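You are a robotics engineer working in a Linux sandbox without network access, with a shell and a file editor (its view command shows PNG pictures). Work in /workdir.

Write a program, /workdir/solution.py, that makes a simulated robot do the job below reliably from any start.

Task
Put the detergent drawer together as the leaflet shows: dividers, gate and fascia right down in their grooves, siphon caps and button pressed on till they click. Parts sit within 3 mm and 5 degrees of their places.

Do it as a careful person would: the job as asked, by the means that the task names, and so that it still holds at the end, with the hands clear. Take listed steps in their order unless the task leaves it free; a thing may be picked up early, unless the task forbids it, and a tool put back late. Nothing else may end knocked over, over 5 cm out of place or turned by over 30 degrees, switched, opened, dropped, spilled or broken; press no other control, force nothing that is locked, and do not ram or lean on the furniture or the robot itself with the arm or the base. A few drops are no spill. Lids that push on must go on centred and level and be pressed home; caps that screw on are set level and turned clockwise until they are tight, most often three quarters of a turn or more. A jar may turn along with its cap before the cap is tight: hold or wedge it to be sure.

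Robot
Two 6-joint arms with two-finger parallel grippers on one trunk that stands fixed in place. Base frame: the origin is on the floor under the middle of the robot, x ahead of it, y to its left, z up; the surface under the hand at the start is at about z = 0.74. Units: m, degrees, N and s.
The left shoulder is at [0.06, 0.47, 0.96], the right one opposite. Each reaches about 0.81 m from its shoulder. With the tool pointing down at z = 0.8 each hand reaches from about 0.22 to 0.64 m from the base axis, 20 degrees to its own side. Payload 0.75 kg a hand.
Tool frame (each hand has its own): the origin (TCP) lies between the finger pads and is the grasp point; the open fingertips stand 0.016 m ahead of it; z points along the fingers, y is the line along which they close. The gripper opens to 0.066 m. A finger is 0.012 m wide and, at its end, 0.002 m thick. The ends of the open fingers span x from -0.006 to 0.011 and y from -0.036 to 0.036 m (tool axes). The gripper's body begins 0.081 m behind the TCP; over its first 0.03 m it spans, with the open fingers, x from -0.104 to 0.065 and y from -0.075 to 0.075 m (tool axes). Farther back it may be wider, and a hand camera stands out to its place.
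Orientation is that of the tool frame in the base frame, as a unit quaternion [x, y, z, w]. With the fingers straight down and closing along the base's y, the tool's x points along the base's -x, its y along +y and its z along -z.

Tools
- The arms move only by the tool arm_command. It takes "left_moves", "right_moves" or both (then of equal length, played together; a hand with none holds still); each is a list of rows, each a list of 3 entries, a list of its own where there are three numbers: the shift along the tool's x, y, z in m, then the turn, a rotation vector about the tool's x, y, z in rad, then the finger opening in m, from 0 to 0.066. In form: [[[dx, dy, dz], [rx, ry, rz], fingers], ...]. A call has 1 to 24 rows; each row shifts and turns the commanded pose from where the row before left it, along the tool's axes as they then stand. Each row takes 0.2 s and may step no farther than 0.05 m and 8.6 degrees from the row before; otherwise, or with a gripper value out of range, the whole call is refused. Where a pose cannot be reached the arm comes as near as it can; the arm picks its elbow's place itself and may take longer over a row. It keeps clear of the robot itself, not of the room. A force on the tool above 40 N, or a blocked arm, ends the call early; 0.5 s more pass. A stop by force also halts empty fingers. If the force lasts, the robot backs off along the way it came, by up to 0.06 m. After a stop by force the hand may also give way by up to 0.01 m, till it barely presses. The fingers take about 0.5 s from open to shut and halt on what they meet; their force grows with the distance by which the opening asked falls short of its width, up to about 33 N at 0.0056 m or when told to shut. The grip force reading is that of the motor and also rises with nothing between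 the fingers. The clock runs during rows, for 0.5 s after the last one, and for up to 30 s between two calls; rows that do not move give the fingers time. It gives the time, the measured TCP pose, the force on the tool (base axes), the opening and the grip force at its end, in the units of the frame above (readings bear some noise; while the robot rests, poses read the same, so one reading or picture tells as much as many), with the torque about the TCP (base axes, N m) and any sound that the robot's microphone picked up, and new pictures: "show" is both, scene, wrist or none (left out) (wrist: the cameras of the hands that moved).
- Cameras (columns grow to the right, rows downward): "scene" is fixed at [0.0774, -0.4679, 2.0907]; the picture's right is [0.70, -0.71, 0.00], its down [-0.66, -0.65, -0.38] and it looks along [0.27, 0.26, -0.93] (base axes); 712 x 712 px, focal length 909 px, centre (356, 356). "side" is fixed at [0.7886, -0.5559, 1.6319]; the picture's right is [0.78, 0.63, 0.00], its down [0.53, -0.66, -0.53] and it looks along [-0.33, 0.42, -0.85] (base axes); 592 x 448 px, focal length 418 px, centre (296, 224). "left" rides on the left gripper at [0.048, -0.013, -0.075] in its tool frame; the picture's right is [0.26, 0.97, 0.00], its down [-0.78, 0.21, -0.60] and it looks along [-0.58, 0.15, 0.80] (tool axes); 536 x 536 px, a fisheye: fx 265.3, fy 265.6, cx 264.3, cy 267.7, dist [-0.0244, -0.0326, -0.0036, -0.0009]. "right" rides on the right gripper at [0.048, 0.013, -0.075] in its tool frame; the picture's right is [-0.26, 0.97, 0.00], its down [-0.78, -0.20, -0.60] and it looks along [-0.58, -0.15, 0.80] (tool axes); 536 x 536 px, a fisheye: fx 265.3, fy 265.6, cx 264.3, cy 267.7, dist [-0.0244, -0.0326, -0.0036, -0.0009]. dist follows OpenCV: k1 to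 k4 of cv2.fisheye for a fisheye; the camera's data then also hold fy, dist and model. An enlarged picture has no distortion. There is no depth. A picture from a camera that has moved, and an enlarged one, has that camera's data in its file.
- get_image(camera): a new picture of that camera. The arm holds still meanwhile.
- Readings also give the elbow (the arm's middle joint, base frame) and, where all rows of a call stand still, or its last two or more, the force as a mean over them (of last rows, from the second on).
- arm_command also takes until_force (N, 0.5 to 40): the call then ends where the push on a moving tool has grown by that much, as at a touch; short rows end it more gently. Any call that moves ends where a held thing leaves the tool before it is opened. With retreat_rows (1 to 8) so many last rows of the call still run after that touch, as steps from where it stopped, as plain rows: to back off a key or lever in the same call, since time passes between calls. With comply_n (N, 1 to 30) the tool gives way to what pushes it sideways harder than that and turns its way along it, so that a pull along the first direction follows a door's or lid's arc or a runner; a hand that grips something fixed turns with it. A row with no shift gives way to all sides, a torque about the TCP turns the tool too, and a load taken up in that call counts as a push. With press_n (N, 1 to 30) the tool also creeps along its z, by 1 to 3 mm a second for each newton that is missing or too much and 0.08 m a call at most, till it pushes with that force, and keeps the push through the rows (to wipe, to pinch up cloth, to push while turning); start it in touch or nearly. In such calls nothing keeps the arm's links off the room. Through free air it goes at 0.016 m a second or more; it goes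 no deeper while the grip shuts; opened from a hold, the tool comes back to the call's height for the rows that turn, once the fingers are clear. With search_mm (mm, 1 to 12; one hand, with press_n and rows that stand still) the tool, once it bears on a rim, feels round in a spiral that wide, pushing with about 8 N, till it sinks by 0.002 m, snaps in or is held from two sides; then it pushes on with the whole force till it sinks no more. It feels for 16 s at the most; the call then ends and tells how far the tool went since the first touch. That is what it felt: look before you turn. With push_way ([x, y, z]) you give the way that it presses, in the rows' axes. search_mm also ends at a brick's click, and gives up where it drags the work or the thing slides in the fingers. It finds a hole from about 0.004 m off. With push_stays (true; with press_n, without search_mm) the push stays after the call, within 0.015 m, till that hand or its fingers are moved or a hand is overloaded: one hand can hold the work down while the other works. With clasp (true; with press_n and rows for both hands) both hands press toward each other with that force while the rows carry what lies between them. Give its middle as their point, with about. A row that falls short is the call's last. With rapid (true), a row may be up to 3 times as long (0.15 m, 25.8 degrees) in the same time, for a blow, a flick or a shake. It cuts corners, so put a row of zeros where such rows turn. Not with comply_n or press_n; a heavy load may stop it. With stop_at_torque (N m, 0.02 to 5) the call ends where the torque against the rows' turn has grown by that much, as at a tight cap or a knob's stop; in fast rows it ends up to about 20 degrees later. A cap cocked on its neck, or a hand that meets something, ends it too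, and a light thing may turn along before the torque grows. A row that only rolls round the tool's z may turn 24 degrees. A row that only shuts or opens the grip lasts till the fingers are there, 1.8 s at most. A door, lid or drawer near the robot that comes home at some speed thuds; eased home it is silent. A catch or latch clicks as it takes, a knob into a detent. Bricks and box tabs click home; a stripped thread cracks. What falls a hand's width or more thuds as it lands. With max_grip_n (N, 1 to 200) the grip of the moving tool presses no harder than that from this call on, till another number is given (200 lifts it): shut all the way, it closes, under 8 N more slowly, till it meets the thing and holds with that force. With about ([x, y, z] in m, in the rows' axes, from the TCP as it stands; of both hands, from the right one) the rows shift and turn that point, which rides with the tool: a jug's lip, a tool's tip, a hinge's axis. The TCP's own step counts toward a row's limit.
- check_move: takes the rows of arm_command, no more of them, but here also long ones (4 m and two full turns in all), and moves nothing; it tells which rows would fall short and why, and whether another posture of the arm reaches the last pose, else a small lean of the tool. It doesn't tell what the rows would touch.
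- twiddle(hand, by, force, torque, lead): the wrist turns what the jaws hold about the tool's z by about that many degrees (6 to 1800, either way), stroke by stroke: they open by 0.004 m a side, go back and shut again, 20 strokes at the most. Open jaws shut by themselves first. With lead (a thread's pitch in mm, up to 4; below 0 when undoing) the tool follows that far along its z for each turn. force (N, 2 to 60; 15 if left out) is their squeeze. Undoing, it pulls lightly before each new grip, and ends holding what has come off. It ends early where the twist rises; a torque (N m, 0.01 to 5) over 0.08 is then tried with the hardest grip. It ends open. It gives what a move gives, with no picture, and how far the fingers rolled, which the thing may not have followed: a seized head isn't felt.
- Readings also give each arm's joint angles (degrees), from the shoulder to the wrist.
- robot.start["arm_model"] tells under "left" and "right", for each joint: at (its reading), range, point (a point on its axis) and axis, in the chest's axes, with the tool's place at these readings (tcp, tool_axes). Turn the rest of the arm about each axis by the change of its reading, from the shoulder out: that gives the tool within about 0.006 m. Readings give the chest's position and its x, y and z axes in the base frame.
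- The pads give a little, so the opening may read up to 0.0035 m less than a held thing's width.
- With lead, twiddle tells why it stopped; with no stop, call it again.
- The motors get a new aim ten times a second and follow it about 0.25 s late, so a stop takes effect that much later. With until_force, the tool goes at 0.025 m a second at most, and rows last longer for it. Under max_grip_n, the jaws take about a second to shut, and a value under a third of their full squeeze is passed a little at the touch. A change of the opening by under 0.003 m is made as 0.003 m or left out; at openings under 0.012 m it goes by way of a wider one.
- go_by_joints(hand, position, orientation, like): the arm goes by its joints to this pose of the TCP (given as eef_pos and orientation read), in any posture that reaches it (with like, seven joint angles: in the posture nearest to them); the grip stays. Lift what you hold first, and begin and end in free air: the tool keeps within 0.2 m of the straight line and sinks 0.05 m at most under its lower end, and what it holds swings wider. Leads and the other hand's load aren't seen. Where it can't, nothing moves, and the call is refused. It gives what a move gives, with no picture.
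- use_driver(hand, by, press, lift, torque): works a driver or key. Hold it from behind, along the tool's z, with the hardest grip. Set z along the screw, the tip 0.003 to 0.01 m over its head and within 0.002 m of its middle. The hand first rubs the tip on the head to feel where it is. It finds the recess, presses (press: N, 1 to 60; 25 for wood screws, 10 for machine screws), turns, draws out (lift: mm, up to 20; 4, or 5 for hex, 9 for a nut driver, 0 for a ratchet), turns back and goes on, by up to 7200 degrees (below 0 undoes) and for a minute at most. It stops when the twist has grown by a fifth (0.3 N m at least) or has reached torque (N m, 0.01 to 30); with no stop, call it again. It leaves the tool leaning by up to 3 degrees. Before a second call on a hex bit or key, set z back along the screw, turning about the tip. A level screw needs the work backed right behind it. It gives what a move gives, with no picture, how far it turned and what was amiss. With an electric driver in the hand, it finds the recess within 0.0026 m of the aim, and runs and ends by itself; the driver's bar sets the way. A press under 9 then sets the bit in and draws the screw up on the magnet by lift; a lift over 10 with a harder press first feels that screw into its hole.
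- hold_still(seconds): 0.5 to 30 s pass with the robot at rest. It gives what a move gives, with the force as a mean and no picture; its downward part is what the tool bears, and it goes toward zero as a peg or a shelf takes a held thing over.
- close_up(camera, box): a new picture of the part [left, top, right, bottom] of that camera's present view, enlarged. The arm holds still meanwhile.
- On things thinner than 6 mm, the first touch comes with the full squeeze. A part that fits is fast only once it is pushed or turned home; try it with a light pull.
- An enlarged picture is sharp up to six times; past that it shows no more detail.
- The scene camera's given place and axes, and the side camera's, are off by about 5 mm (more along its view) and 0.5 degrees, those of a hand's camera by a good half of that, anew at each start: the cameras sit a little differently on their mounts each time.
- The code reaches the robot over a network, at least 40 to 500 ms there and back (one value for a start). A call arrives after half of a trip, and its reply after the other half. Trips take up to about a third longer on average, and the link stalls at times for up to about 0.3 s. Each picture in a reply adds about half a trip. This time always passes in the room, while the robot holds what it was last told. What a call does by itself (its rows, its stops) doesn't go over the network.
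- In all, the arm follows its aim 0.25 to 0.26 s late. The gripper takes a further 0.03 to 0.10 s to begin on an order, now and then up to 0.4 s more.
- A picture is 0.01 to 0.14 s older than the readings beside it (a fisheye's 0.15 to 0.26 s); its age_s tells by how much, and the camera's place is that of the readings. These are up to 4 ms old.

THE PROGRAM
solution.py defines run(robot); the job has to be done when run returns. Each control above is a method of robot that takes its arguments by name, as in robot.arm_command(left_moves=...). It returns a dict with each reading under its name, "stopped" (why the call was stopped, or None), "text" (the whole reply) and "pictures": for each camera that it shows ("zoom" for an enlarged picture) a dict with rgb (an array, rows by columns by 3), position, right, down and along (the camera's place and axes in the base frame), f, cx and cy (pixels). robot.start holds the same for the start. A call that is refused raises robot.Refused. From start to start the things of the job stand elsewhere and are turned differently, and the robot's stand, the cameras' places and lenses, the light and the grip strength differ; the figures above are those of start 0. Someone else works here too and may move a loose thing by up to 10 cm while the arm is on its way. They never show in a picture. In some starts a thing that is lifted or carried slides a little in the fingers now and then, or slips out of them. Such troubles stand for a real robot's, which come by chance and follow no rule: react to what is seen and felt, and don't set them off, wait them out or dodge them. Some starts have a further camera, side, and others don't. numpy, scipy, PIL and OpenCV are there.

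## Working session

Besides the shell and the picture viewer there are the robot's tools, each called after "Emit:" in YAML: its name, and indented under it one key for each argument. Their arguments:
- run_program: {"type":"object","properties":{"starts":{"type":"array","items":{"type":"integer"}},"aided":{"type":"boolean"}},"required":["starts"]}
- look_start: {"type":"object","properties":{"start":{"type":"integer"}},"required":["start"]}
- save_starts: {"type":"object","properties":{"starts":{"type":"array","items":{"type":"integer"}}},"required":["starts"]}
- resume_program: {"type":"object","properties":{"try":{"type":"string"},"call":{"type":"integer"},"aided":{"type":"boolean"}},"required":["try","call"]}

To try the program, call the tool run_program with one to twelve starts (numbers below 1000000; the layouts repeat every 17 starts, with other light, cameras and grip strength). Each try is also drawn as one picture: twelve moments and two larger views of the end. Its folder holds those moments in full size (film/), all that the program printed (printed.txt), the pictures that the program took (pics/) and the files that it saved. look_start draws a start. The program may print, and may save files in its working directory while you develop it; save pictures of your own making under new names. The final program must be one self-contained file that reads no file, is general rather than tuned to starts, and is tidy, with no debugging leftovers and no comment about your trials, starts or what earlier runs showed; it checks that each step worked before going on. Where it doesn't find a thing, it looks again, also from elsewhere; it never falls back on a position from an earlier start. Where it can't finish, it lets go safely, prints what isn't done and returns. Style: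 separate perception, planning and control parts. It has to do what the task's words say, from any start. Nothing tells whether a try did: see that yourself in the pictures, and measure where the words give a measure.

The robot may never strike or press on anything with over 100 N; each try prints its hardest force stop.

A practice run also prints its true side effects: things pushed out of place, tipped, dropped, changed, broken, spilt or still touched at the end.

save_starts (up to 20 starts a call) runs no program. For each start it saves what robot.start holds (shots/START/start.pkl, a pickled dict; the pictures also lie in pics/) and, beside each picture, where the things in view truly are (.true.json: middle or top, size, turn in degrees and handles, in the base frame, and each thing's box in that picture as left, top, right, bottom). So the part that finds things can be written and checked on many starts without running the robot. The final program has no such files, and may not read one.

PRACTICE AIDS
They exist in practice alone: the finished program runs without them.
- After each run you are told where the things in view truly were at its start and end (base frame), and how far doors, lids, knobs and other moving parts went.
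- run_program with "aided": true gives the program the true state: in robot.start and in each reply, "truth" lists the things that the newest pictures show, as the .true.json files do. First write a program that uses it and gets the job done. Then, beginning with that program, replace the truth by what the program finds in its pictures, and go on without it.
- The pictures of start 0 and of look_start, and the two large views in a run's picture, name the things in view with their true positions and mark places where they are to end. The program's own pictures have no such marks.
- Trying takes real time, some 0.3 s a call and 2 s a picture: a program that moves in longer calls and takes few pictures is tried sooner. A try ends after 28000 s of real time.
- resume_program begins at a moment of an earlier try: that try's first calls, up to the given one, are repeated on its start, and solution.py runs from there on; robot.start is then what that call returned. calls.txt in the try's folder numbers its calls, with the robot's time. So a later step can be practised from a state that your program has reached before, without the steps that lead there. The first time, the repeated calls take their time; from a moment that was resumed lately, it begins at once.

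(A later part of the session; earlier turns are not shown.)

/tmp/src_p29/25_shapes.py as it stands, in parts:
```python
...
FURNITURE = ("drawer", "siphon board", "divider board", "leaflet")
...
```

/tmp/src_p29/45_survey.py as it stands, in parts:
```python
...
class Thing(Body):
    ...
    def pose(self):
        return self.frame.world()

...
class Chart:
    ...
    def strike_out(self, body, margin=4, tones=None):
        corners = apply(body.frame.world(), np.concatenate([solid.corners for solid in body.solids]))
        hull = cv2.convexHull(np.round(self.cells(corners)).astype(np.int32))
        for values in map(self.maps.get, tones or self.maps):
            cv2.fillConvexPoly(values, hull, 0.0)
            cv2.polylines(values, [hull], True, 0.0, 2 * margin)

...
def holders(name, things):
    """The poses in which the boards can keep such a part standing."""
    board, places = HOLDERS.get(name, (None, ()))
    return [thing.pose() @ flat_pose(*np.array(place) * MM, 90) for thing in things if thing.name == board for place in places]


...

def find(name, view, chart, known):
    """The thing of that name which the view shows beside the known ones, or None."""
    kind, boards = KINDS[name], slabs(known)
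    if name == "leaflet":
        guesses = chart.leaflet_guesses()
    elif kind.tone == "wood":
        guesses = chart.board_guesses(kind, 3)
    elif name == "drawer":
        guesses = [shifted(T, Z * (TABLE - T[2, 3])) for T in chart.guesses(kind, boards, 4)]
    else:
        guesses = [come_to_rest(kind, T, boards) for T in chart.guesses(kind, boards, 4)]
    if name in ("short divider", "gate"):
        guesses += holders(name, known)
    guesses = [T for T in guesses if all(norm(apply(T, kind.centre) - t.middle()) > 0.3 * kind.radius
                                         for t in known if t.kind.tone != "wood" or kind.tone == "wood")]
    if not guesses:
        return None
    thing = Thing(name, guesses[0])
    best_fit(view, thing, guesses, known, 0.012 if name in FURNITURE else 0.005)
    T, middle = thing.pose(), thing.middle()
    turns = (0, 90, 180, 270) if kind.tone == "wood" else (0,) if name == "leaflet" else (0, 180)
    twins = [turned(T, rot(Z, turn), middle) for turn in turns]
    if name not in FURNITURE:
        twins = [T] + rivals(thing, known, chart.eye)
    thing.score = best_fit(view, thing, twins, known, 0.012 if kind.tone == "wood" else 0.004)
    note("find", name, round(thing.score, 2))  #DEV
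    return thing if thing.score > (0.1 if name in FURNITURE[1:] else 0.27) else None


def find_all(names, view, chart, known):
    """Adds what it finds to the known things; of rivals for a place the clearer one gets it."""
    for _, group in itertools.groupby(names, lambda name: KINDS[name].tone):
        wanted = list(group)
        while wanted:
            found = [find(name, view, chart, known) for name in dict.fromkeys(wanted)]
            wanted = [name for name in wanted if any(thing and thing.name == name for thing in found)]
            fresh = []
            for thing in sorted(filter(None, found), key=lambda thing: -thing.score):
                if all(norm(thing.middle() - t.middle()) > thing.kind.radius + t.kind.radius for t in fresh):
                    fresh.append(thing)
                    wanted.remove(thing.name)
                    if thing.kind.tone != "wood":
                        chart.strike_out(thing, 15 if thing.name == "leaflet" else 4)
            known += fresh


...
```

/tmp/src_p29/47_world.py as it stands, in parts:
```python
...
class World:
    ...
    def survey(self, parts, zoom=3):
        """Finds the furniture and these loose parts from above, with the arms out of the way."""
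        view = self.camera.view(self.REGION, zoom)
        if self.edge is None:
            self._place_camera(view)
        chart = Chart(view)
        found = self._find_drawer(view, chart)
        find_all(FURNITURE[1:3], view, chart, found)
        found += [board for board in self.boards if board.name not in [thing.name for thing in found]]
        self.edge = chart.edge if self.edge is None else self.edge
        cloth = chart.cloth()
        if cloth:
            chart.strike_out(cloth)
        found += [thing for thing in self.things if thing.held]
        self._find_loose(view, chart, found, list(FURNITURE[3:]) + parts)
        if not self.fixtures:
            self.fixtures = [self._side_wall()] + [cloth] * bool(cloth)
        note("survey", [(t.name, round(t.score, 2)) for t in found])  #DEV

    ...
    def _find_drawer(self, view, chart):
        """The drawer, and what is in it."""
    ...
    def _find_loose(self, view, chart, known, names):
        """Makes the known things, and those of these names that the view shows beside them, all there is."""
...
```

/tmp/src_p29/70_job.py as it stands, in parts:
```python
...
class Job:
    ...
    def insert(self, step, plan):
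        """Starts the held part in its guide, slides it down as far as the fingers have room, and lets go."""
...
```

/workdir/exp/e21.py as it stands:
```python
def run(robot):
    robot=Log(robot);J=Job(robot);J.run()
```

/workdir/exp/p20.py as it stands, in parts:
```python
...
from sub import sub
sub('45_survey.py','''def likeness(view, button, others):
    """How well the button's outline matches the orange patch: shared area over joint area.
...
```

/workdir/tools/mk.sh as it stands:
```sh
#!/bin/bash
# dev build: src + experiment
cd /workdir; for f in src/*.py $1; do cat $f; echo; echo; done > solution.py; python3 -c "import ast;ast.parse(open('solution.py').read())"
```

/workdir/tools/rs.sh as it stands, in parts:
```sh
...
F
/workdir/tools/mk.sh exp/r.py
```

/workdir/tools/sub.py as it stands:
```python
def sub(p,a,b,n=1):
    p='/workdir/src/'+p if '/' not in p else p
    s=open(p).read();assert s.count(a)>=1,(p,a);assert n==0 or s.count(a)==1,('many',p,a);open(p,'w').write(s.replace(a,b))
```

```bash
cd /workdir; grep -n "TROUBLE\|DROP" runs/046_start0/notes.txt | cut -c1-150 | head -40; echo; grep -n "TROUBLE" runs/046_start10/notes.txt | cut -c1-150 | head -40; cat src/30_edges.py
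```

```text
32:[36 94s] DROP long divider 3 11 [ 0.58 -0.4   0.83]
33:[37 96s] TROUBLE DROP long divider 3/11
79:[99 297s] DROP long divider 23 27 [ 0.48 -0.17  0.84]
80:[100 298s] TROUBLE DROP long divider 23/27
133:[182 534s] TROUBLE the long divider is nowhere to be seen
185:[256 755s] TROUBLE the long divider is nowhere to be seen
223:[299 902s] TROUBLE the long divider is not where it was
262:[348 1062s] TROUBLE the long divider is not where it was
301:[401 1222s] TROUBLE the long divider is not where it was
340:[452 1363s] TROUBLE the long divider is not where it was
379:[498 1499s] TROUBLE the long divider is not where it was
419:[542 1614s] DROP fascia 0 26 [0.48 0.22 0.82]
420:[543 1618s] TROUBLE DROP fascia 0/26
463:[597 1767s] DROP fascia 27 29 [ 0.35 -0.1   0.89]
465:[598 1768s] TROUBLE DROP fascia 27/29
518:[669 1915s] DROP fascia 0 2 [ 0.35 -0.09  0.81]
519:[670 1920s] TROUBLE DROP fascia 0/2
744:[874 2317s] TROUBLE the fascia does not enter its guide
964:[1057 2687s] TROUBLE the fascia is not the right way round in the fingers

33:[40 92s] TROUBLE DROP long divider 4/11
220:[287 672s] TROUBLE the long divider does not get to its place
405:[539 1246s] TROUBLE the long divider does not get to its place
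590:[789 1755s] TROUBLE the long divider does not get to its place
767:[1023 2248s] TROUBLE the long divider does not get to its place
960:[1269 2790s] TROUBLE the long divider does not get to its place
1049:[1392 3087s] TROUBLE DROP long divider 10/11
1086:[1438 3215s] TROUBLE the long divider is not where it was
1103:[1448 3224s] TROUBLE there is no way to get the long divider to its place
1130:[1471 3306s] TROUBLE DROP fascia 0/11
1160:[1501 3373s] TROUBLE DROP fascia 10/11
1207:[1562 3505s] TROUBLE DROP fascia 1/12
# ======================================================================================
# Perception: fitting shapes to the edges in pictures
# ======================================================================================

TONES = ("other", "white", "blue", "green", "orange", "grey", "wood", "peg", "hole", "robot", "finger")
TONE = {name: i for i, name in enumerate(TONES)}
LIGHTNESS = np.array([0.33, 0.95, 0.45, 0.40, 0.50, np.nan, 0.62, 0.33, np.nan, np.nan, 0.05])


class Frame:
    """A pose relative to a parent frame (or the room), with how well it is known."""

    def __init__(self, T, parent=None, spread=None):
        self.T, self.parent = T.copy(), parent
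        self.expected, self.information = None, None
        if spread is not None:
            self.expect(spread)

    def expect(self, spread, T=None):
        """Lets fits move the frame; spread is in mm and degrees along its own axes."""
        if T is not None:
            self.T = T.copy()
        sigma = np.asarray(spread, float) * MM_DEG
        self.expected, self.information = self.T.copy(), np.diag(sigma ** -2.0)

    def world(self):
        return self.T if self.parent is None else self.parent.world() @ self.T

    def chain(self):
        return [self] + (self.parent.chain() if self.parent else [])


class Body:
    """Solids that ride on a frame."""

    def __init__(self, solids, frame):
        self.solids, self.frame = solids, frame

    def middle(self):
        return apply(self.frame.world(), self.solids[0].centre)


class View:
    """One undistorted picture, and the frame of the camera that took it."""

    def __init__(self, picture, frame):
        self.frame, self.f = frame, picture["f"]
        self.centre = np.array([picture["cx"], picture["cy"]]) - 0.5
        self.rgb = picture["rgb"]
        self.image = np.asarray(self.rgb, np.float32)
        cv2.GaussianBlur(self.image, (0, 0), 0.7, dst=self.image)
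        self.size = np.array(self.rgb.shape[1::-1])
        self.blockers = []

    def project(self, points):
        local = apply(inverse(self.frame.world()), points)
        return local[..., :2] / np.maximum(local[..., 2:], 1e-3) * self.f + self.centre

    def rays(self, pixels):
        plane = (np.asarray(pixels, float) - self.centre) / self.f
        local = np.concatenate([plane, np.ones(plane.shape[:-1] + (1,))], -1)
        return unit(local) @ self.frame.world()[:3, :3].T

    def contains(self, pixels, margin=2):
        return ((pixels >= margin) & (pixels <= self.size - 1 - margin)).all(-1)

    def clip(self, ends, T):
        """Which straight lines, given by their ends in the frame T, cross the picture, and their parts that do."""
        x, y, z = np.moveaxis(apply(inverse(self.frame.world()) @ T, ends), -1, 0)
        low, high = (4 - self.centre) / self.f, (self.size - 5 - self.centre) / self.f
        a, b = np.stack([z - 0.02, x - low[0] * z, high[0] * z - x, y - low[1] * z, high[1] * z - y]).transpose(2, 0, 1)
        crossing = a / np.where(a == b, 1, a - b)
        shares = np.c_[np.where(a < 0, crossing, 0).max(0), np.where(b < 0, crossing, 1).min(0)]
        inside = (shares[:, 0] < shares[:, 1]) & ((a >= 0) | (b >= 0)).all(0)
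        return inside, (ends[:, :1] + shares[..., None] * (ends[:, 1:] - ends[:, :1]))[inside]

    def sample(self, pixels, image=None):
        image = self.image if image is None else image
        grid = pixels.reshape(len(pixels), -1, 2).astype(np.float32)
        values = cv2.remap(image, grid[..., 0], grid[..., 1], cv2.INTER_LINEAR,
                           borderMode=cv2.BORDER_REPLICATE)
        return values.reshape(pixels.shape[:-1] + image.shape[2:])


def cast(bodies, origin, rays):
    """What each ray meets first: distance, tone, surface normal, the body's index and that of its solid."""
    depth = np.full(len(rays), np.inf)
    tone, (owner, piece) = np.zeros(len(rays), int), np.full((2, len(rays)), -1)
    normal = np.tile(Z, (len(rays), 1))
    for index, body in enumerate(bodies):
        T = body.frame.world()
        local_origin, local_rays = apply(inverse(T), origin), rays @ T[:3, :3]
        for number, solid in enumerate(body.solids):
            towards = solid.centre - local_origin
            slack = towards @ towards - solid.radius ** 2
            close = np.flatnonzero(local_rays @ towards >= np.sqrt(slack) if slack > 0
                                   else np.ones(len(rays), bool))
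            if not len(close):
                continue
            t, face = solid.cast(local_origin, local_rays[close])
            nearer = t < depth[close]
            hit = close[nearer]
            depth[hit], tone[hit], owner[hit], piece[hit] = t[nearer], TONE[solid.tone], index, number
            normal[hit] = solid.normals[face[nearer]] @ T[:3, :3].T
    return depth, tone, normal, owner, piece


def tone_match(tone, colours, lenient=True):
    """How well colours (..., 3) suit the tones of their rows, from 0 to 1; glare washes them out."""
    r, g, b = np.moveaxis(colours + 6.0, -1, 0)
    blue = ramp(b / r, 1.05, 1.4)
    green = ramp(g / np.maximum(r, b), 1.08, 1.3)
    orange = ramp(r / g, 1.5, 1.8) * ramp(r / b, 2.4, 3.2)
    plain = 1 - np.maximum(np.maximum(blue, green), orange)
    pale = ramp(b / r, 0.55, 0.75)
    glare = lenient * ramp(colours.max(-1), 205, 230)
    by_tone = {"blue": np.maximum(blue, glare * ramp(b / r, 0.98, 1.08)),
               "green": np.maximum(green, glare * ramp(g / np.maximum(r, b), 1.0, 1.1)),
               "orange": np.maximum(orange, glare * ramp(r / b, 1.05, 1.3)),
               "grey": plain * pale,
               "white": plain * (0.3 + 0.7 * pale) * ramp(g, 35, 70),
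               "wood": plain * (1 - ramp(b / r, 0.72, 0.9))}
    match = np.ones(r.shape)
    for name, value in by_tone.items():
        rows = tone == TONE[name]
        match[rows] = value[rows]
    return match


class Edges:
    """Points on the edges of a body that a view should show, and what the view has there."""

    def __init__(self, view, body, bodies, spacing, reach):
        self.view, self.body = view, body
        self._choose_points(spacing)
        if len(self.points):
            self._keep_visible([b for b in bodies if b is not body] + view.blockers, reach)
        if len(self.points):
            self._share_weight(spacing)
            self._read_profiles(reach)

    def _choose_points(self, spacing):
        view, T = self.view, self.body.frame.world()
        eye = apply(inverse(T), view.frame.world()[:3, 3])
        ends = []
        for solid in self.body.solids:
            plain = solid.tone == "hole" or np.ptp(solid.corners, axis=0).min() > min(4 * norm(eye) / view.f, MM)
            facing = (solid.normals @ eye > solid.offsets)[solid.edge_faces] & plain
            pair = solid.normals[solid.edge_faces]
            sharp = (pair[:, 0] * pair[:, 1]).sum(1) < 0.85
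            ends.append(solid.corners[solid.edges[(facing[:, 0] != facing[:, 1]) | (facing.all(1) & sharp)]])
        piece = np.repeat(np.arange(len(ends)), [len(lines) for lines in ends])
        inside, ends = view.clip(np.concatenate(ends), T)
        pixels = view.project(apply(T, ends))
        length = norm(pixels[:, 1] - pixels[:, 0], axis=1)
        counts = np.round(np.where(length > 2.5, np.maximum(length / spacing, 1), 0)).astype(int)
        edge = np.repeat(np.arange(len(ends)), counts)
        share = (np.arange(len(edge)) - np.repeat(np.cumsum(counts) - counts, counts) + 0.5) / counts[edge]
        near, far = apply(inverse(view.frame.world()) @ T, ends[edge])[..., 2].T
        along = ends[edge, 1] - ends[edge, 0]
        self.points = ends[edge, 0] + along * (share * near / (share * near + (1 - share) * far))[:, None]
        self.along, self.piece = unit(along), piece[inside][edge]
        self.weight = np.minimum(length[edge] / counts[edge] / spacing, 1.0)
        self.pixels = view.project(apply(T, self.points))
        tangent = unit(pixels[edge, 1] - pixels[edge, 0])
        self.normal = np.c_[-tangent[:, 1], tangent[:, 0]]

    def _keep(self, rows):
        for name in ("points", "along", "pixels", "normal", "weight"):
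            setattr(self, name, getattr(self, name)[rows])

    def _keep_visible(self, others, reach):
        view, count = self.view, len(self.points)
        eye = view.frame.world()[:3, 3]
        distance = norm(apply(self.body.frame.world(), self.points) - eye, axis=1)
        rays = view.rays(np.concatenate([self.pixels - 0.25 * self.normal, self.pixels + 0.25 * self.normal]))
        rays, depth, tone, normal, owner, piece = (a.reshape((2, count) + a.shape[1:]) for a in
                                                   (rays, *cast([self.body] + others, eye, rays)))
        slack = np.maximum(0.4 * MM, 3 * distance / view.f)
        grazed = (distance - np.minimum(depth, distance)) * np.abs((normal * rays).sum(-1)) < 0.3 * distance / view.f
        clear = (depth > distance - slack) | (owner == 0) & (grazed | (piece == self.piece))
        seen = clear.all(0) & (owner == 0).any(0)
        step = (depth.max(0) > distance + 3 * slack)
        crease = (normal[0] * normal[1]).sum(1) < 0.85
        keep = seen & (step | crease | (tone[0] != tone[1])) & (tone != TONE["robot"]).all(0)
        shade = LIGHTNESS[tone] * (0.6 + 0.4 * np.clip(normal[..., 2], 0, 1))
        contrast = np.nan_to_num(np.log(shade[1] / shade[0]))
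        self._keep(keep)
        self.tones = tone[:, keep]
        self.polarity = np.where(np.abs(contrast) > 0.4, np.sign(contrast), 0)[keep]
        self.outline = self.tones[0] != self.tones[1]

    def _share_weight(self, spacing):
        """Edges that fall together in the picture count as one, and inner ones as half an outline."""
        a, b = cKDTree(self.pixels).query_pairs(spacing, output_type="ndarray").T
        apart = self.pixels[a] - self.pixels[b]
        across = np.abs((apart * self.normal[a]).sum(1))
        along = np.sqrt(np.maximum((apart ** 2).sum(1) - across ** 2, 0))
        parallel = np.abs((self.normal[a] * self.normal[b]).sum(1)) > 0.9
        overlap = parallel * ramp(across, 2.5, 1) * np.maximum(1 - along / (0.8 * spacing), 0)
        crowd = self.weight + sum(np.bincount(i, overlap * self.weight[j], len(self.weight)) for i, j in ((a, b), (b, a)))
        self.weight = self.weight / np.maximum(crowd, 1) * np.where(self.outline, 1.0, 0.5)

    def _read_profiles(self, reach):
        view = self.view
        self.pitch = max(1.0, reach / 16)
        image = view.image if self.pitch < 1.5 else cv2.GaussianBlur(view.image, (0, 0), 0.5 * self.pitch)
        count = int(np.ceil(reach / self.pitch)) + 2
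        offsets = np.arange(-count, count + 1) * self.pitch
        line = self.pixels[:, None] + offsets[:, None] * self.normal[:, None]
        tangent = np.c_[self.normal[:, 1], -self.normal[:, 0]][:, None] * 1.5 * self.pitch
        back, middle, ahead = (view.sample(line + k * tangent, image) for k in (-1, 0, 1))
        colours = (back + middle + ahead) / 3
        level = colours.mean(2)
        scale = 25.0 + (level[:, 1:-3] + level[:, 3:-1]) / 2
        change = (colours[:, 3:-1] - colours[:, 1:-3]) / scale[..., None]
        lengthwise = norm((ahead - back)[:, 2:-2], axis=2) / scale / 1.5
        strength = np.maximum(norm(change, axis=2) - 1.5 * lengthwise, 0)
        wrong_way = change.sum(2) * self.polarity[:, None] < 0
        suits = 1.0
        for side, near, beyond in ((0, colours[:, :-4], colours[:, 4:]), (1, colours[:, 4:], colours[:, :-4])):
            unblurred = np.maximum(near + 0.3 * (near - beyond), 0.4 * near)
            suits = suits * np.maximum(tone_match(self.tones[side], near), tone_match(self.tones[side], unblurred, False))
            vivid = np.isin(self.tones[side], [TONE[t] for t in ("blue", "green", "orange")]) & self.outline
            suits *= 1 - 0.8 * vivid[:, None] * tone_match(self.tones[side], beyond, False) ** 2 * (self.pitch > 1.5)
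            wrong_way[vivid] = False
        slope = norm(colours[:, 3:-1] - colours[:, 1:-3], axis=2)
        left, centre, right = slope[:, :-2], slope[:, 1:-1], slope[:, 2:]
        peak = (centre > left) & (centre >= right)
        fine = 0.5 * (left - right) / np.minimum(left - 2 * centre + right, -1e-6)
        quality = strength ** 2 / (strength ** 2 + 0.12 ** 2) * (0.1 + 0.9 * suits)
        quality = (quality * np.where(wrong_way, 0.1, 1) * view.contains(line[:, 2:-2]))[:, 1:-1] * peak
        best = np.argsort(-quality, axis=1)[:, :5]
        self.quality = np.take_along_axis(quality, best, 1)
        self.found = np.take_along_axis(offsets[3:-3] + self.pitch * np.clip(fine, -0.5, 0.5), best, 1)

    def offsets(self, T=None):
        """How far the points now lie, along their normals, from where they were laid out."""
        T = self.body.frame.world() if T is None else T
        return ((self.view.project(apply(T, self.points)) - self.pixels) * self.normal).sum(1)

    def pull(self, sigma):
        """For each point: how far its edge is away in pixels, and how much that is to be trusted."""
        miss = self.found - self.offsets()[:, None]
        belief = self.quality * np.exp(-0.5 * (miss / sigma) ** 2)
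        total = belief.sum(1) + 1e-9
        return (belief * miss).sum(1) / total, self.weight * total / (total + 0.15)

    def support(self, sigma=1.0):
        """For each point, from 0 to 1, how clearly the picture has an edge right there."""
        miss = self.found - self.offsets()[:, None]
        return (self.quality * np.exp(-0.5 * (miss / sigma) ** 2)).max(1)

    def jacobian(self, frame):
        """Change of the offsets with a nudge of the frame."""
        sign = (frame in self.body.frame.chain()) - (frame in self.view.frame.chain())
        if not sign:
            return np.zeros((len(self.points), 6))
        camera, F = self.view.frame.world(), frame.world()
        world = apply(self.body.frame.world(), self.points)
        local = apply(inverse(camera), world)
        depth = np.maximum(local[:, 2:], 1e-3)
        gradient = np.c_[self.normal, -(self.normal * local[:, :2]).sum(1, keepdims=True) / depth]
        gradient = (gradient * self.view.f / depth) @ camera[:3, :3].T @ F[:3, :3]
        return sign * np.c_[gradient, np.cross(apply(inverse(F), world), gradient)]


def lay_out(views, targets, others, spacing, reach):
    """Edges of all targets in all views; reach is in metres at the target."""
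    result = []
    for view, body in itertools.product(views, targets):
        distance = norm(body.middle() - view.frame.world()[:3, 3])
        pixels = float(np.clip(reach * view.f / distance, 4, 110))
        edges = Edges(view, body, dict.fromkeys([*targets, *others]), spacing, pixels)
        if len(edges.points):
            edges.reach = pixels
            result.append(edges)
    return result


def improve(groups, frames, pulls):
    """One Gauss-Newton step of the frames; pulls holds each group's misses and their weights."""
    size = 6 * len(frames)
    information, gradient = np.zeros((size, size)), np.zeros(size)
    for edges, (miss, weight) in zip(groups, pulls):
        J = np.hstack([edges.jacobian(frame) for frame in frames])
        information += (J * weight[:, None]).T @ J
        gradient += J.T @ (weight * miss)
    for k, frame in enumerate(frames):
        block = slice(6 * k, 6 * k + 6)
        information[block, block] += frame.information
        gradient[block] -= frame.information @ difference(frame.expected, frame.T)
    for frame, step in zip(frames, np.linalg.solve(information, gradient).reshape(-1, 6)):
        frame.T = nudged(frame.T, step)
    return information


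def settle(groups, frames, shares):
    """Draws the edges onto what was found, over a shrinking range."""
    for share in shares:
        pulls = []
        for edges in groups:
            sigma = max(share * edges.reach, 0.9 * edges.pitch)
            miss, trust = edges.pull(sigma)
            pulls.append((miss, trust / (sigma ** 2 * max(1.0, trust.sum() / 60))))
        information = improve(groups, frames, pulls)
    return information


def sweep(view, groups, reach, roll, count=3):
    """The best few shifts, turns and scalings in the picture of all these edges together."""
    pixels, normal, weight = (np.concatenate([getattr(g, name) for g in groups]) for name in ("pixels", "normal", "weight"))
    centre, chosen = pixels.mean(0), slice(None, None, len(pixels) // 250 + 1)
    pixels, normal, weight = pixels[chosen] - centre, normal[chosen], weight[chosen]
    cell = max(reach / 30, 2.0)
    span, size = int(reach / cell) + 1, max(np.percentile(norm(pixels, axis=1), 80), cell)
    small = cv2.resize(np.log(view.image + 25), None, fx=1 / cell, fy=1 / cell, interpolation=cv2.INTER_AREA)
    across, down = (cv2.Sobel(small, cv2.CV_32F, k, 1 - k) / 4 for k in (1, 0))
    maps = np.array([norm(across * np.cos(a) + down * np.sin(a), axis=2) for a in np.arange(8) * np.pi / 8])
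    maps = np.maximum(maps - np.roll(maps, 4, 0), 0)
    maps = ndimage.gaussian_filter(maps / (maps + 0.15), (0, 0.8, 0.8))
    margin = 2 * span + 2
    maps = np.pad(maps, ((0, 0), (margin, margin), (margin, margin)), constant_values=maps.mean())
    turns = int(np.radians(roll) * size / cell / 2)
    found = []
    for angle, scale in itertools.product(np.arange(-turns, turns + 1) * 2 * cell / size, (0.95, 1, 1.05)):
        M = scale * np.array([[np.cos(angle), -np.sin(angle)], [np.sin(angle), np.cos(angle)]])
        cells = np.round((pixels @ M.T + centre + 0.5) / cell - 0.5).astype(int) + margin - span
        cells = np.clip(cells, 0, np.array(maps.shape[:0:-1]) - 2 * span - 1)
        bins = np.round((np.arctan2(normal[:, 1], normal[:, 0]) + angle) * 8 / np.pi).astype(int) % 8
        total = sum(w * maps[k, y:y + 2 * span + 1, x:x + 2 * span + 1] for (x, y), k, w in zip(cells, bins, weight))
        for _ in range(count):
            _, best, _, at = cv2.minMaxLoc(total)
            cv2.circle(total, at, 3, 0.0, -1)
            found.append((best, M, (np.array(at) - span) * cell))
    kept = []
    for _, M, shift in sorted(found, key=lambda match: -match[0]):
        if len(kept) < count and all(norm(shift - s) + size * norm(M - N, 2) > 4 * cell for N, s in kept):
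            kept.append((M, shift))
    return [[((g.pixels - centre) @ (M - np.eye(2)).T + shift) for g in groups] for M, shift in kept], cell


def search(view, targets, frames, others, reach, roll):
    """Like fit, for edges that may lie far off: up to reach (m at the targets) and roll (degrees)."""
    groups = lay_out([view], targets, others, 11, 0)
    start, best = [frame.T for frame in frames], None
    if sum(len(g.points) for g in groups) < 6:
        return
    distance = np.median([norm(g.body.middle() - view.frame.world()[:3, 3]) for g in groups])
    matches, cell = sweep(view, groups, min(reach * view.f / distance, 250), roll)
    for moves in matches:
        for frame, T in zip(frames, start):
            frame.T = T
        for _ in range(4):
            improve(groups, frames, [((move * g.normal).sum(1) - g.offsets(), g.weight / (4 * cell) ** 2)
                                     for g, move in zip(groups, moves)])
        outcome = fit([view], targets, frames, others, 3 * cell * distance / view.f, 0.002)
        merit = sum(outcome.merit(target) for target in targets)
        if best is None or merit > best[0]:
            best = merit, [frame.T for frame in frames]
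    for frame, T in zip(frames, best[1]):
        frame.T = T


def fit(views, targets, frames, others=(), reach=0.004, finest=0.0011):
    """Moves the frames till the targets' edges lie on those of the views, coarse to fine."""
    reaches = [reach]
    while reaches[-1] > finest:
        reaches.append(reaches[-1] / 2.5)
    for r in reaches:
        groups = lay_out(views, targets, others, 7 if r == reaches[-1] else 11, r)
        information = settle(groups, frames, (0.5, 0.5, 0.4, 0.3, 0.25, 0.2, 0.15, 0.15))
    return Fit(groups, frames, information)


class Fit:
    """The outcome of a fit."""

    def __init__(self, groups, frames, information):
        self.groups, self.frames = groups, frames
        self.covariance = np.linalg.inv(information)

    def _tally(self, body, chosen):
        rows = [(g.weight * chosen(g), g.support(1.2 * g.pitch)) for g in self.groups if g.body is body]
        return sum(weight.sum() for weight, _ in rows), sum(weight @ support for weight, support in rows)

    def amount(self, body):
        return self._tally(body, lambda edges: 1)[0]

    def score(self, body, chosen=lambda edges: 1):
        """The share of the body's expected edges, or of some chosen ones, that the pictures bear out."""
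        amount, met = self._tally(body, chosen)
        return met / (amount + 3)

    def merit(self, body, chosen=lambda edges: 1):
        """Edges borne out less edges missed: for choosing between rival poses."""
        amount, met = self._tally(body, chosen)
        return met - 0.22 * (amount + 3)

    def spread(self, frame):
        k = 6 * self.frames.index(frame)
        return np.sqrt(np.diag(self.covariance)[k:k + 6]) / MM_DEG
```

```bash
cd /workdir; export OMP_NUM_THREADS=1 OPENBLAS_NUM_THREADS=1; rm -f view/a.png; V=1 python3 exp/drop2.py 046_start0:100 046_start10:1392 2>&1 | grep -v "cap end" | cut -c1-200
```

```text
[ WARN:0@39.705] global loadsave.cpp:1063 imwrite_ Unsupported depth image for selected encoder is fallbacked to CV_8U.
      find siphon board 0.76
      find divider board 0.62
      find leaflet 0.74
      find cover 0.54
      find gate 0.65
      find cap 0.75
      find cap 0.69
      find button 0.46
      find fascia 0.59
      find long divider 0.31
      find long divider 0.09
      find short divider 0.51
      find short divider 0.48
      survey [('drawer', np.float64(0.6)), ('siphon board', np.float64(0.76)), ('divider board', np.float64(0.62)), ('leaflet', np.float64(0.74)), ('gate', np.float64(0.65)), ('cover', np.float64(0.54
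046_start0:100 survey 19
   drawer mid [ 0.49 -0.17  0.76] up [0. 0. 1.] yaw 98 score 0.60
   leaflet mid [ 0.72 -0.03  0.87] up [-0.   -0.01  1.  ] yaw 2 score 0.74
   fascia mid [0.47 0.22 0.79] up [0. 0. 1.] yaw -3 score 0.59
      find siphon board 0.66
      find divider board 0.63
      find leaflet 0.35
      find cover 0.36
      find gate 0.65
      find cap 0.63
      find cap 0.32
      find button 0.28
      find fascia 0.48
      find long divider 0.41
      find long divider 0.3
      find short divider 0.58
      find short divider 0.54
      survey [('drawer', np.float64(0.52)), ('siphon board', np.float64(0.66)), ('divider board', np.float64(0.63)), ('leaflet', np.float64(0.35)), ('gate', np.float64(0.65)), ('cover', np.float64(0.3
046_start10:1392 survey 20
   drawer mid [0.39 0.02 0.76] up [-0. -0.  1.] yaw -9 score 0.52
   leaflet mid [0.72 0.01 0.87] up [-0. -0.  1.] yaw -3 score 0.35
   fascia mid [0.49 0.33 0.79] up [ 0. -0.  1.] yaw -1 score 0.48
   long divider mid [ 0.45 -0.1   0.77] up [0.06 0.12 0.99] yaw 0 score 0.30
```

View /workdir/view/a.png

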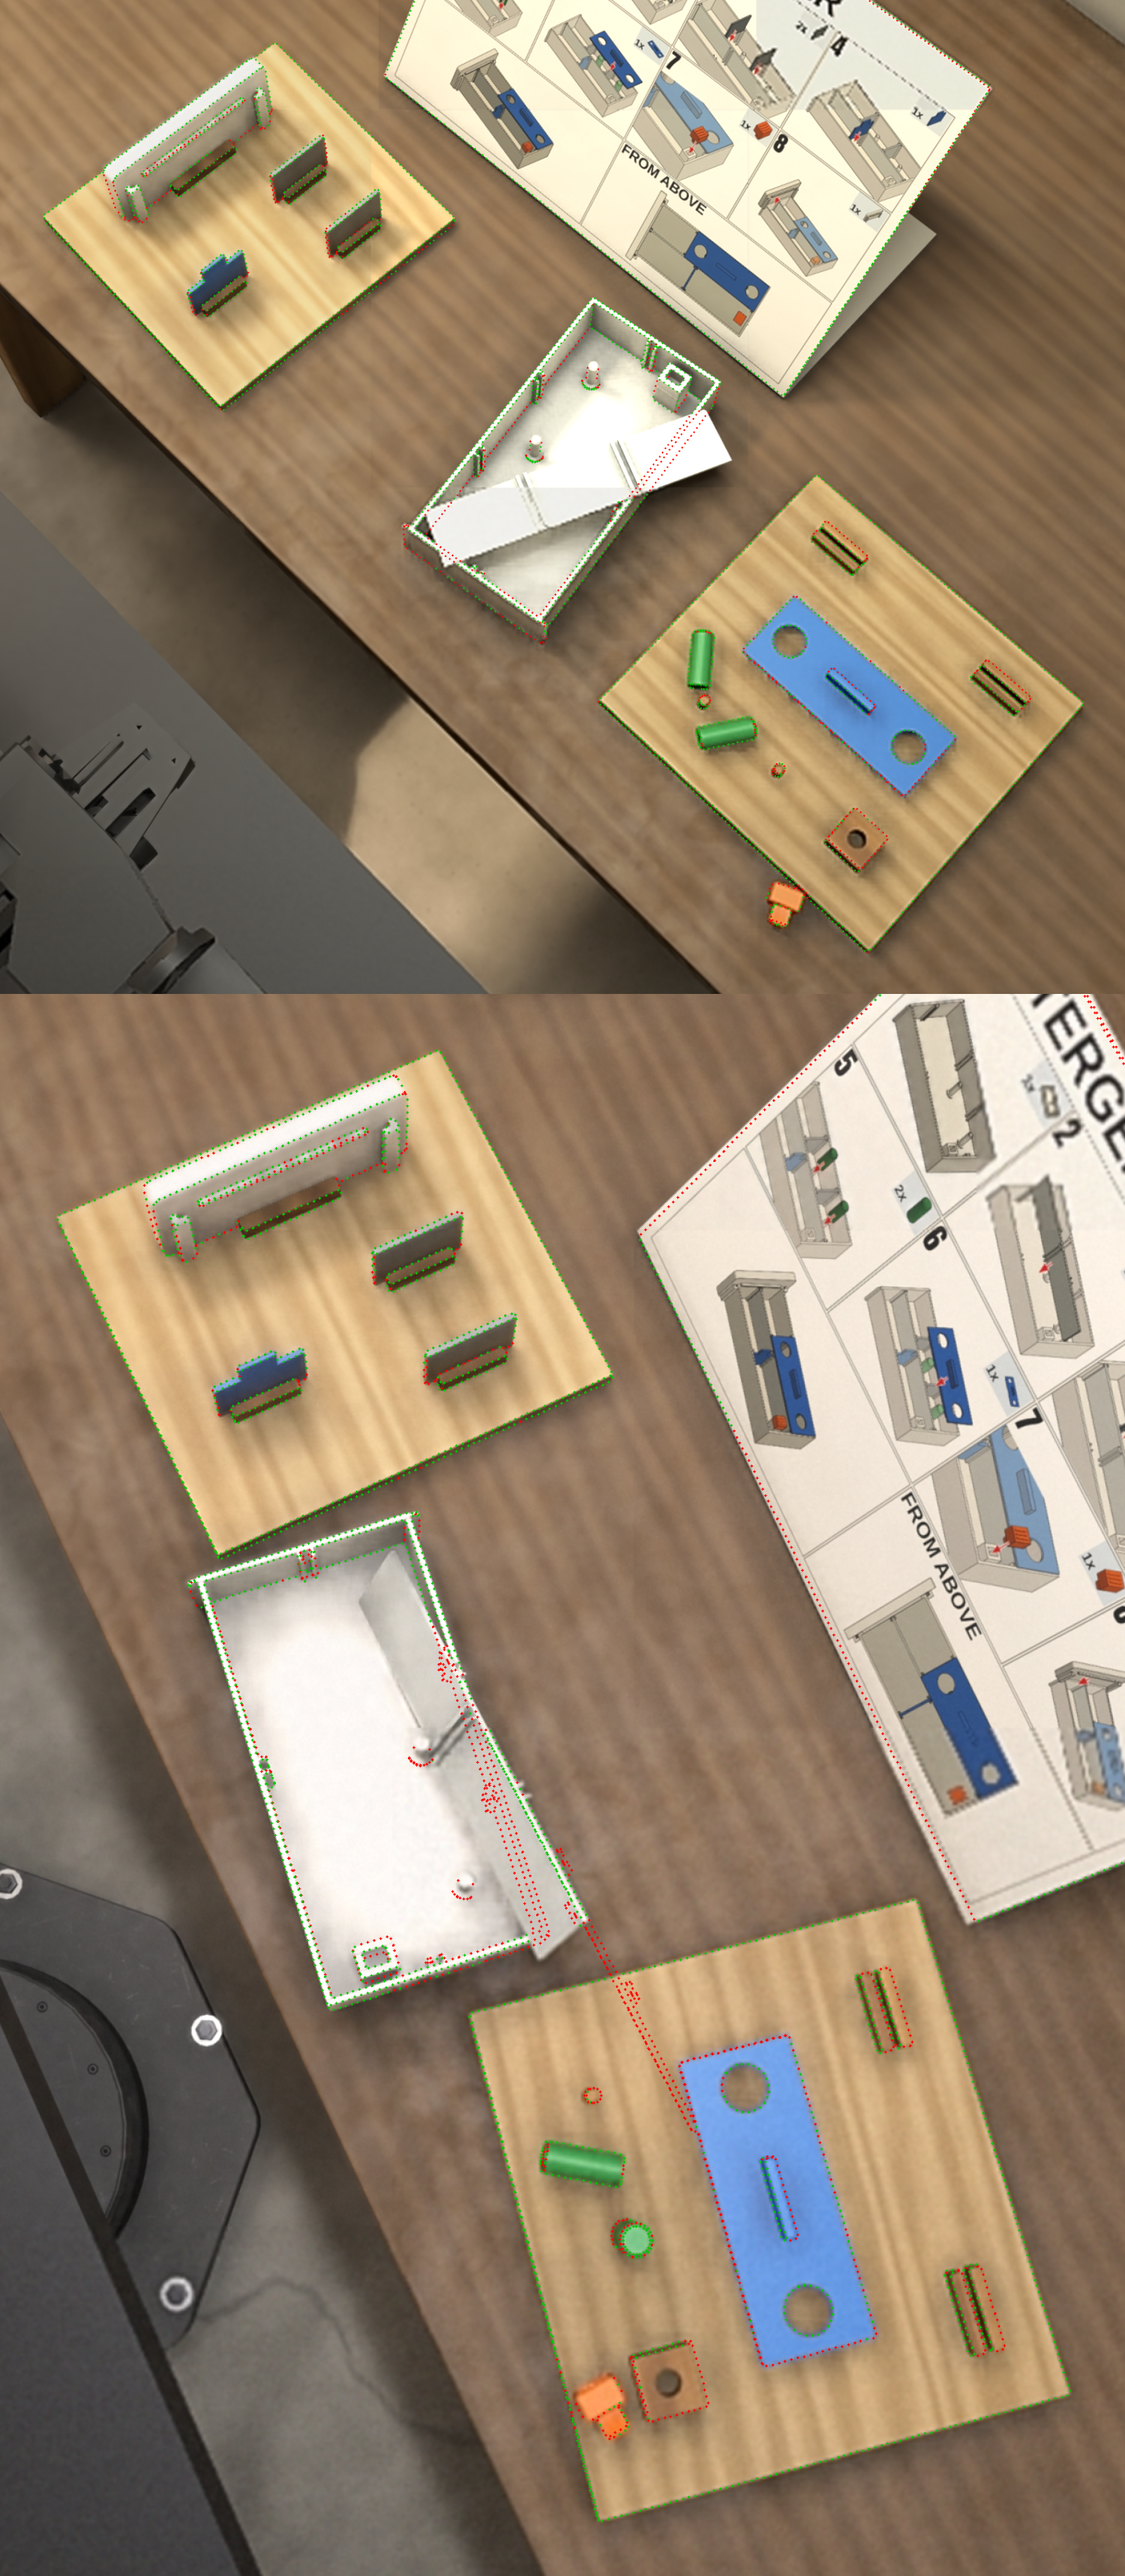

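```bash
cd /workdir; export OMP_NUM_THREADS=1 OPENBLAS_NUM_THREADS=1; cat > /tmp/p31.py <<'EOF'
import sys;sys.path.insert(0,'/workdir/tools')
from sub import sub
sub('45_survey.py','''def find(name, view, chart, known):
    """The thing of that name which the view shows beside the known ones, or None."""''','''def find(name, view, chart, known, before):
    """The thing of that name which the view shows beside the known ones, or None; it may be where it was before."""''')
sub('45_survey.py','''        guesses += holders(name, known)
''','''        guesses += holders(name, known)
    guesses += [thing.pose() for thing in before if thing.name == name and thing.frame.parent is None and thing.score > 0.4]
''')
sub('45_survey.py','def find_all(names, view, chart, known):','def find_all(names, view, chart, known, before=()):')
sub('45_survey.py','found = [find(name, view, chart, known) for name','found = [find(name, view, chart, known, before) for name')
EOF
grep -n "\.score" src/*.py | grep -v "#DEV" | cut -c1-170
```

```text
src/45_survey.py:11:        self.seated, self.may_seat, self.certainty, self.score = False, True, 0.0, 0.0
src/45_survey.py:308:            best = (merit, outcome.score(thing), thing.frame.T)
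src/45_survey.py:365:        outlined = outcome.score(cap, lambda edges: edges.outline * (np.abs(edges.points[:, 2] - height * MM) < 0.002)
src/45_survey.py:402:    thing.score = best_fit(view, thing, twins, known, 0.012 if kind.tone == "wood" else 0.004)
src/45_survey.py:404:    return thing if thing.score > (0.1 if name in FURNITURE[1:] else 0.27) else None
src/45_survey.py:415:            for thing in sorted(filter(None, found), key=lambda thing: -thing.score):
src/47_world.py:85:        drawer.score = best_fit(view, drawer, [drawer.pose()] + guesses, [], 0.012, parts)
src/47_world.py:86:        if drawer.score < 0.25:
src/47_world.py:132:            thing.score = 0.0
src/47_world.py:159:            thing.score = outcome.score(thing)
src/47_world.py:160:        if max(thing.score for thing in standing) > 0.3:
src/70_job.py:42:        if thing.score < clear and "sought" not in options:
src/70_job.py:44:        if thing.score < clear:
src/70_job.py:62:        return drawer.score > 0.35
src/70_job.py:103:        look(sought=thing, doubted=thing.score < 0.45 or thing.name in ("button", "fascia"))
src/70_job.py:330:            looks_home = step.thing.score > 0.2 and aside < 0.002 and above < max(0.002, 0.16 * step.entry * felt_home)
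src/70_job.py:347:            if self.off_seat(arm, thing, step.goal)[0] < 0.002 and thing.score > 0.35:
```

```bash
cd /workdir; export OMP_NUM_THREADS=1 OPENBLAS_NUM_THREADS=1; cat > /tmp/p31.py <<'EOF'
import sys;sys.path.insert(0,'/workdir/tools')
from sub import sub
sub('45_survey.py','''def find(name, view, chart, known):
    """The thing of that name which the view shows beside the known ones, or None."""''','''def find(name, view, chart, known, before):
    """The thing of that name which the view shows beside the known ones, or None; it may be where it was before."""''')
sub('45_survey.py','''        guesses += holders(name, known)
''','''        guesses += holders(name, known)
    guesses += [thing.pose() for thing in before if thing.name == name]
''')
sub('45_survey.py','def find_all(names, view, chart, known):','def find_all(names, view, chart, known, before=()):')
sub('45_survey.py','found = [find(name, view, chart, known) for name','found = [find(name, view, chart, known, before) for name')
sub('47_world.py','''        found = self._find_drawer(view, chart)
        find_all(FURNITURE[1:3], view, chart, found)
        found += [board for board in self.boards if board.name not in [thing.name for thing in found]]
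        self.edge = chart.edge if self.edge is None else self.edge
        cloth = chart.cloth()
        if cloth:
            chart.strike_out(cloth)
        found += [thing for thing in self.things if thing.held]
        self._find_loose(view, chart, found, list(FURNITURE[3:]) + parts)
''','''        self.edge = chart.edge if self.edge is None else self.edge
        found, cloth = self._find_drawer(view, chart), chart.cloth()
        if cloth:
            chart.strike_out(cloth)
        find_all(FURNITURE[1:], view, chart, found, self.things)
        names = [thing.name for thing in found]
        found += [thing for thing in self.things if thing.held or thing.name in FURNITURE and thing.name not in names]
        self._find_loose(view, chart, found, parts)
''')
EOF
python3 /tmp/p31.py; rm -f view/a.png; V=1 python3 exp/drop2.py 046_start8:307 2>&1 | grep -v "cap end" | cut -c1-200
```

```text
[ WARN:0@14.278] global loadsave.cpp:1063 imwrite_ Unsupported depth image for selected encoder is fallbacked to CV_8U.
      find siphon board 0.68
      find divider board 0.71
      find leaflet 0.67
      find cover 0.51
      find cap 0.66
      find cap 0.56
      find button 0.39
      find fascia 0.77
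      survey [('drawer', np.float64(0.59)), ('gate', 0.0), ('long divider', 0.0), ('short divider', 0.0), ('short divider', 0.0), ('divider board', np.float64(0.71)), ('siphon board', np.float64(0.68)
046_start8:307 survey 13
   drawer mid [ 0.39 -0.01  0.76] up [-0.  0.  1.] yaw -9 score 0.59
   leaflet mid [0.66 0.01 0.87] up [ 0.   -0.01  1.  ] yaw -1 score 0.67
   fascia mid [0.55 0.21 0.78] up [ 0. -0.  1.] yaw -102 score 0.77
```

```bash
cd /workdir; tools/mk.sh exp/e21.py
```

```text
(no output)
```

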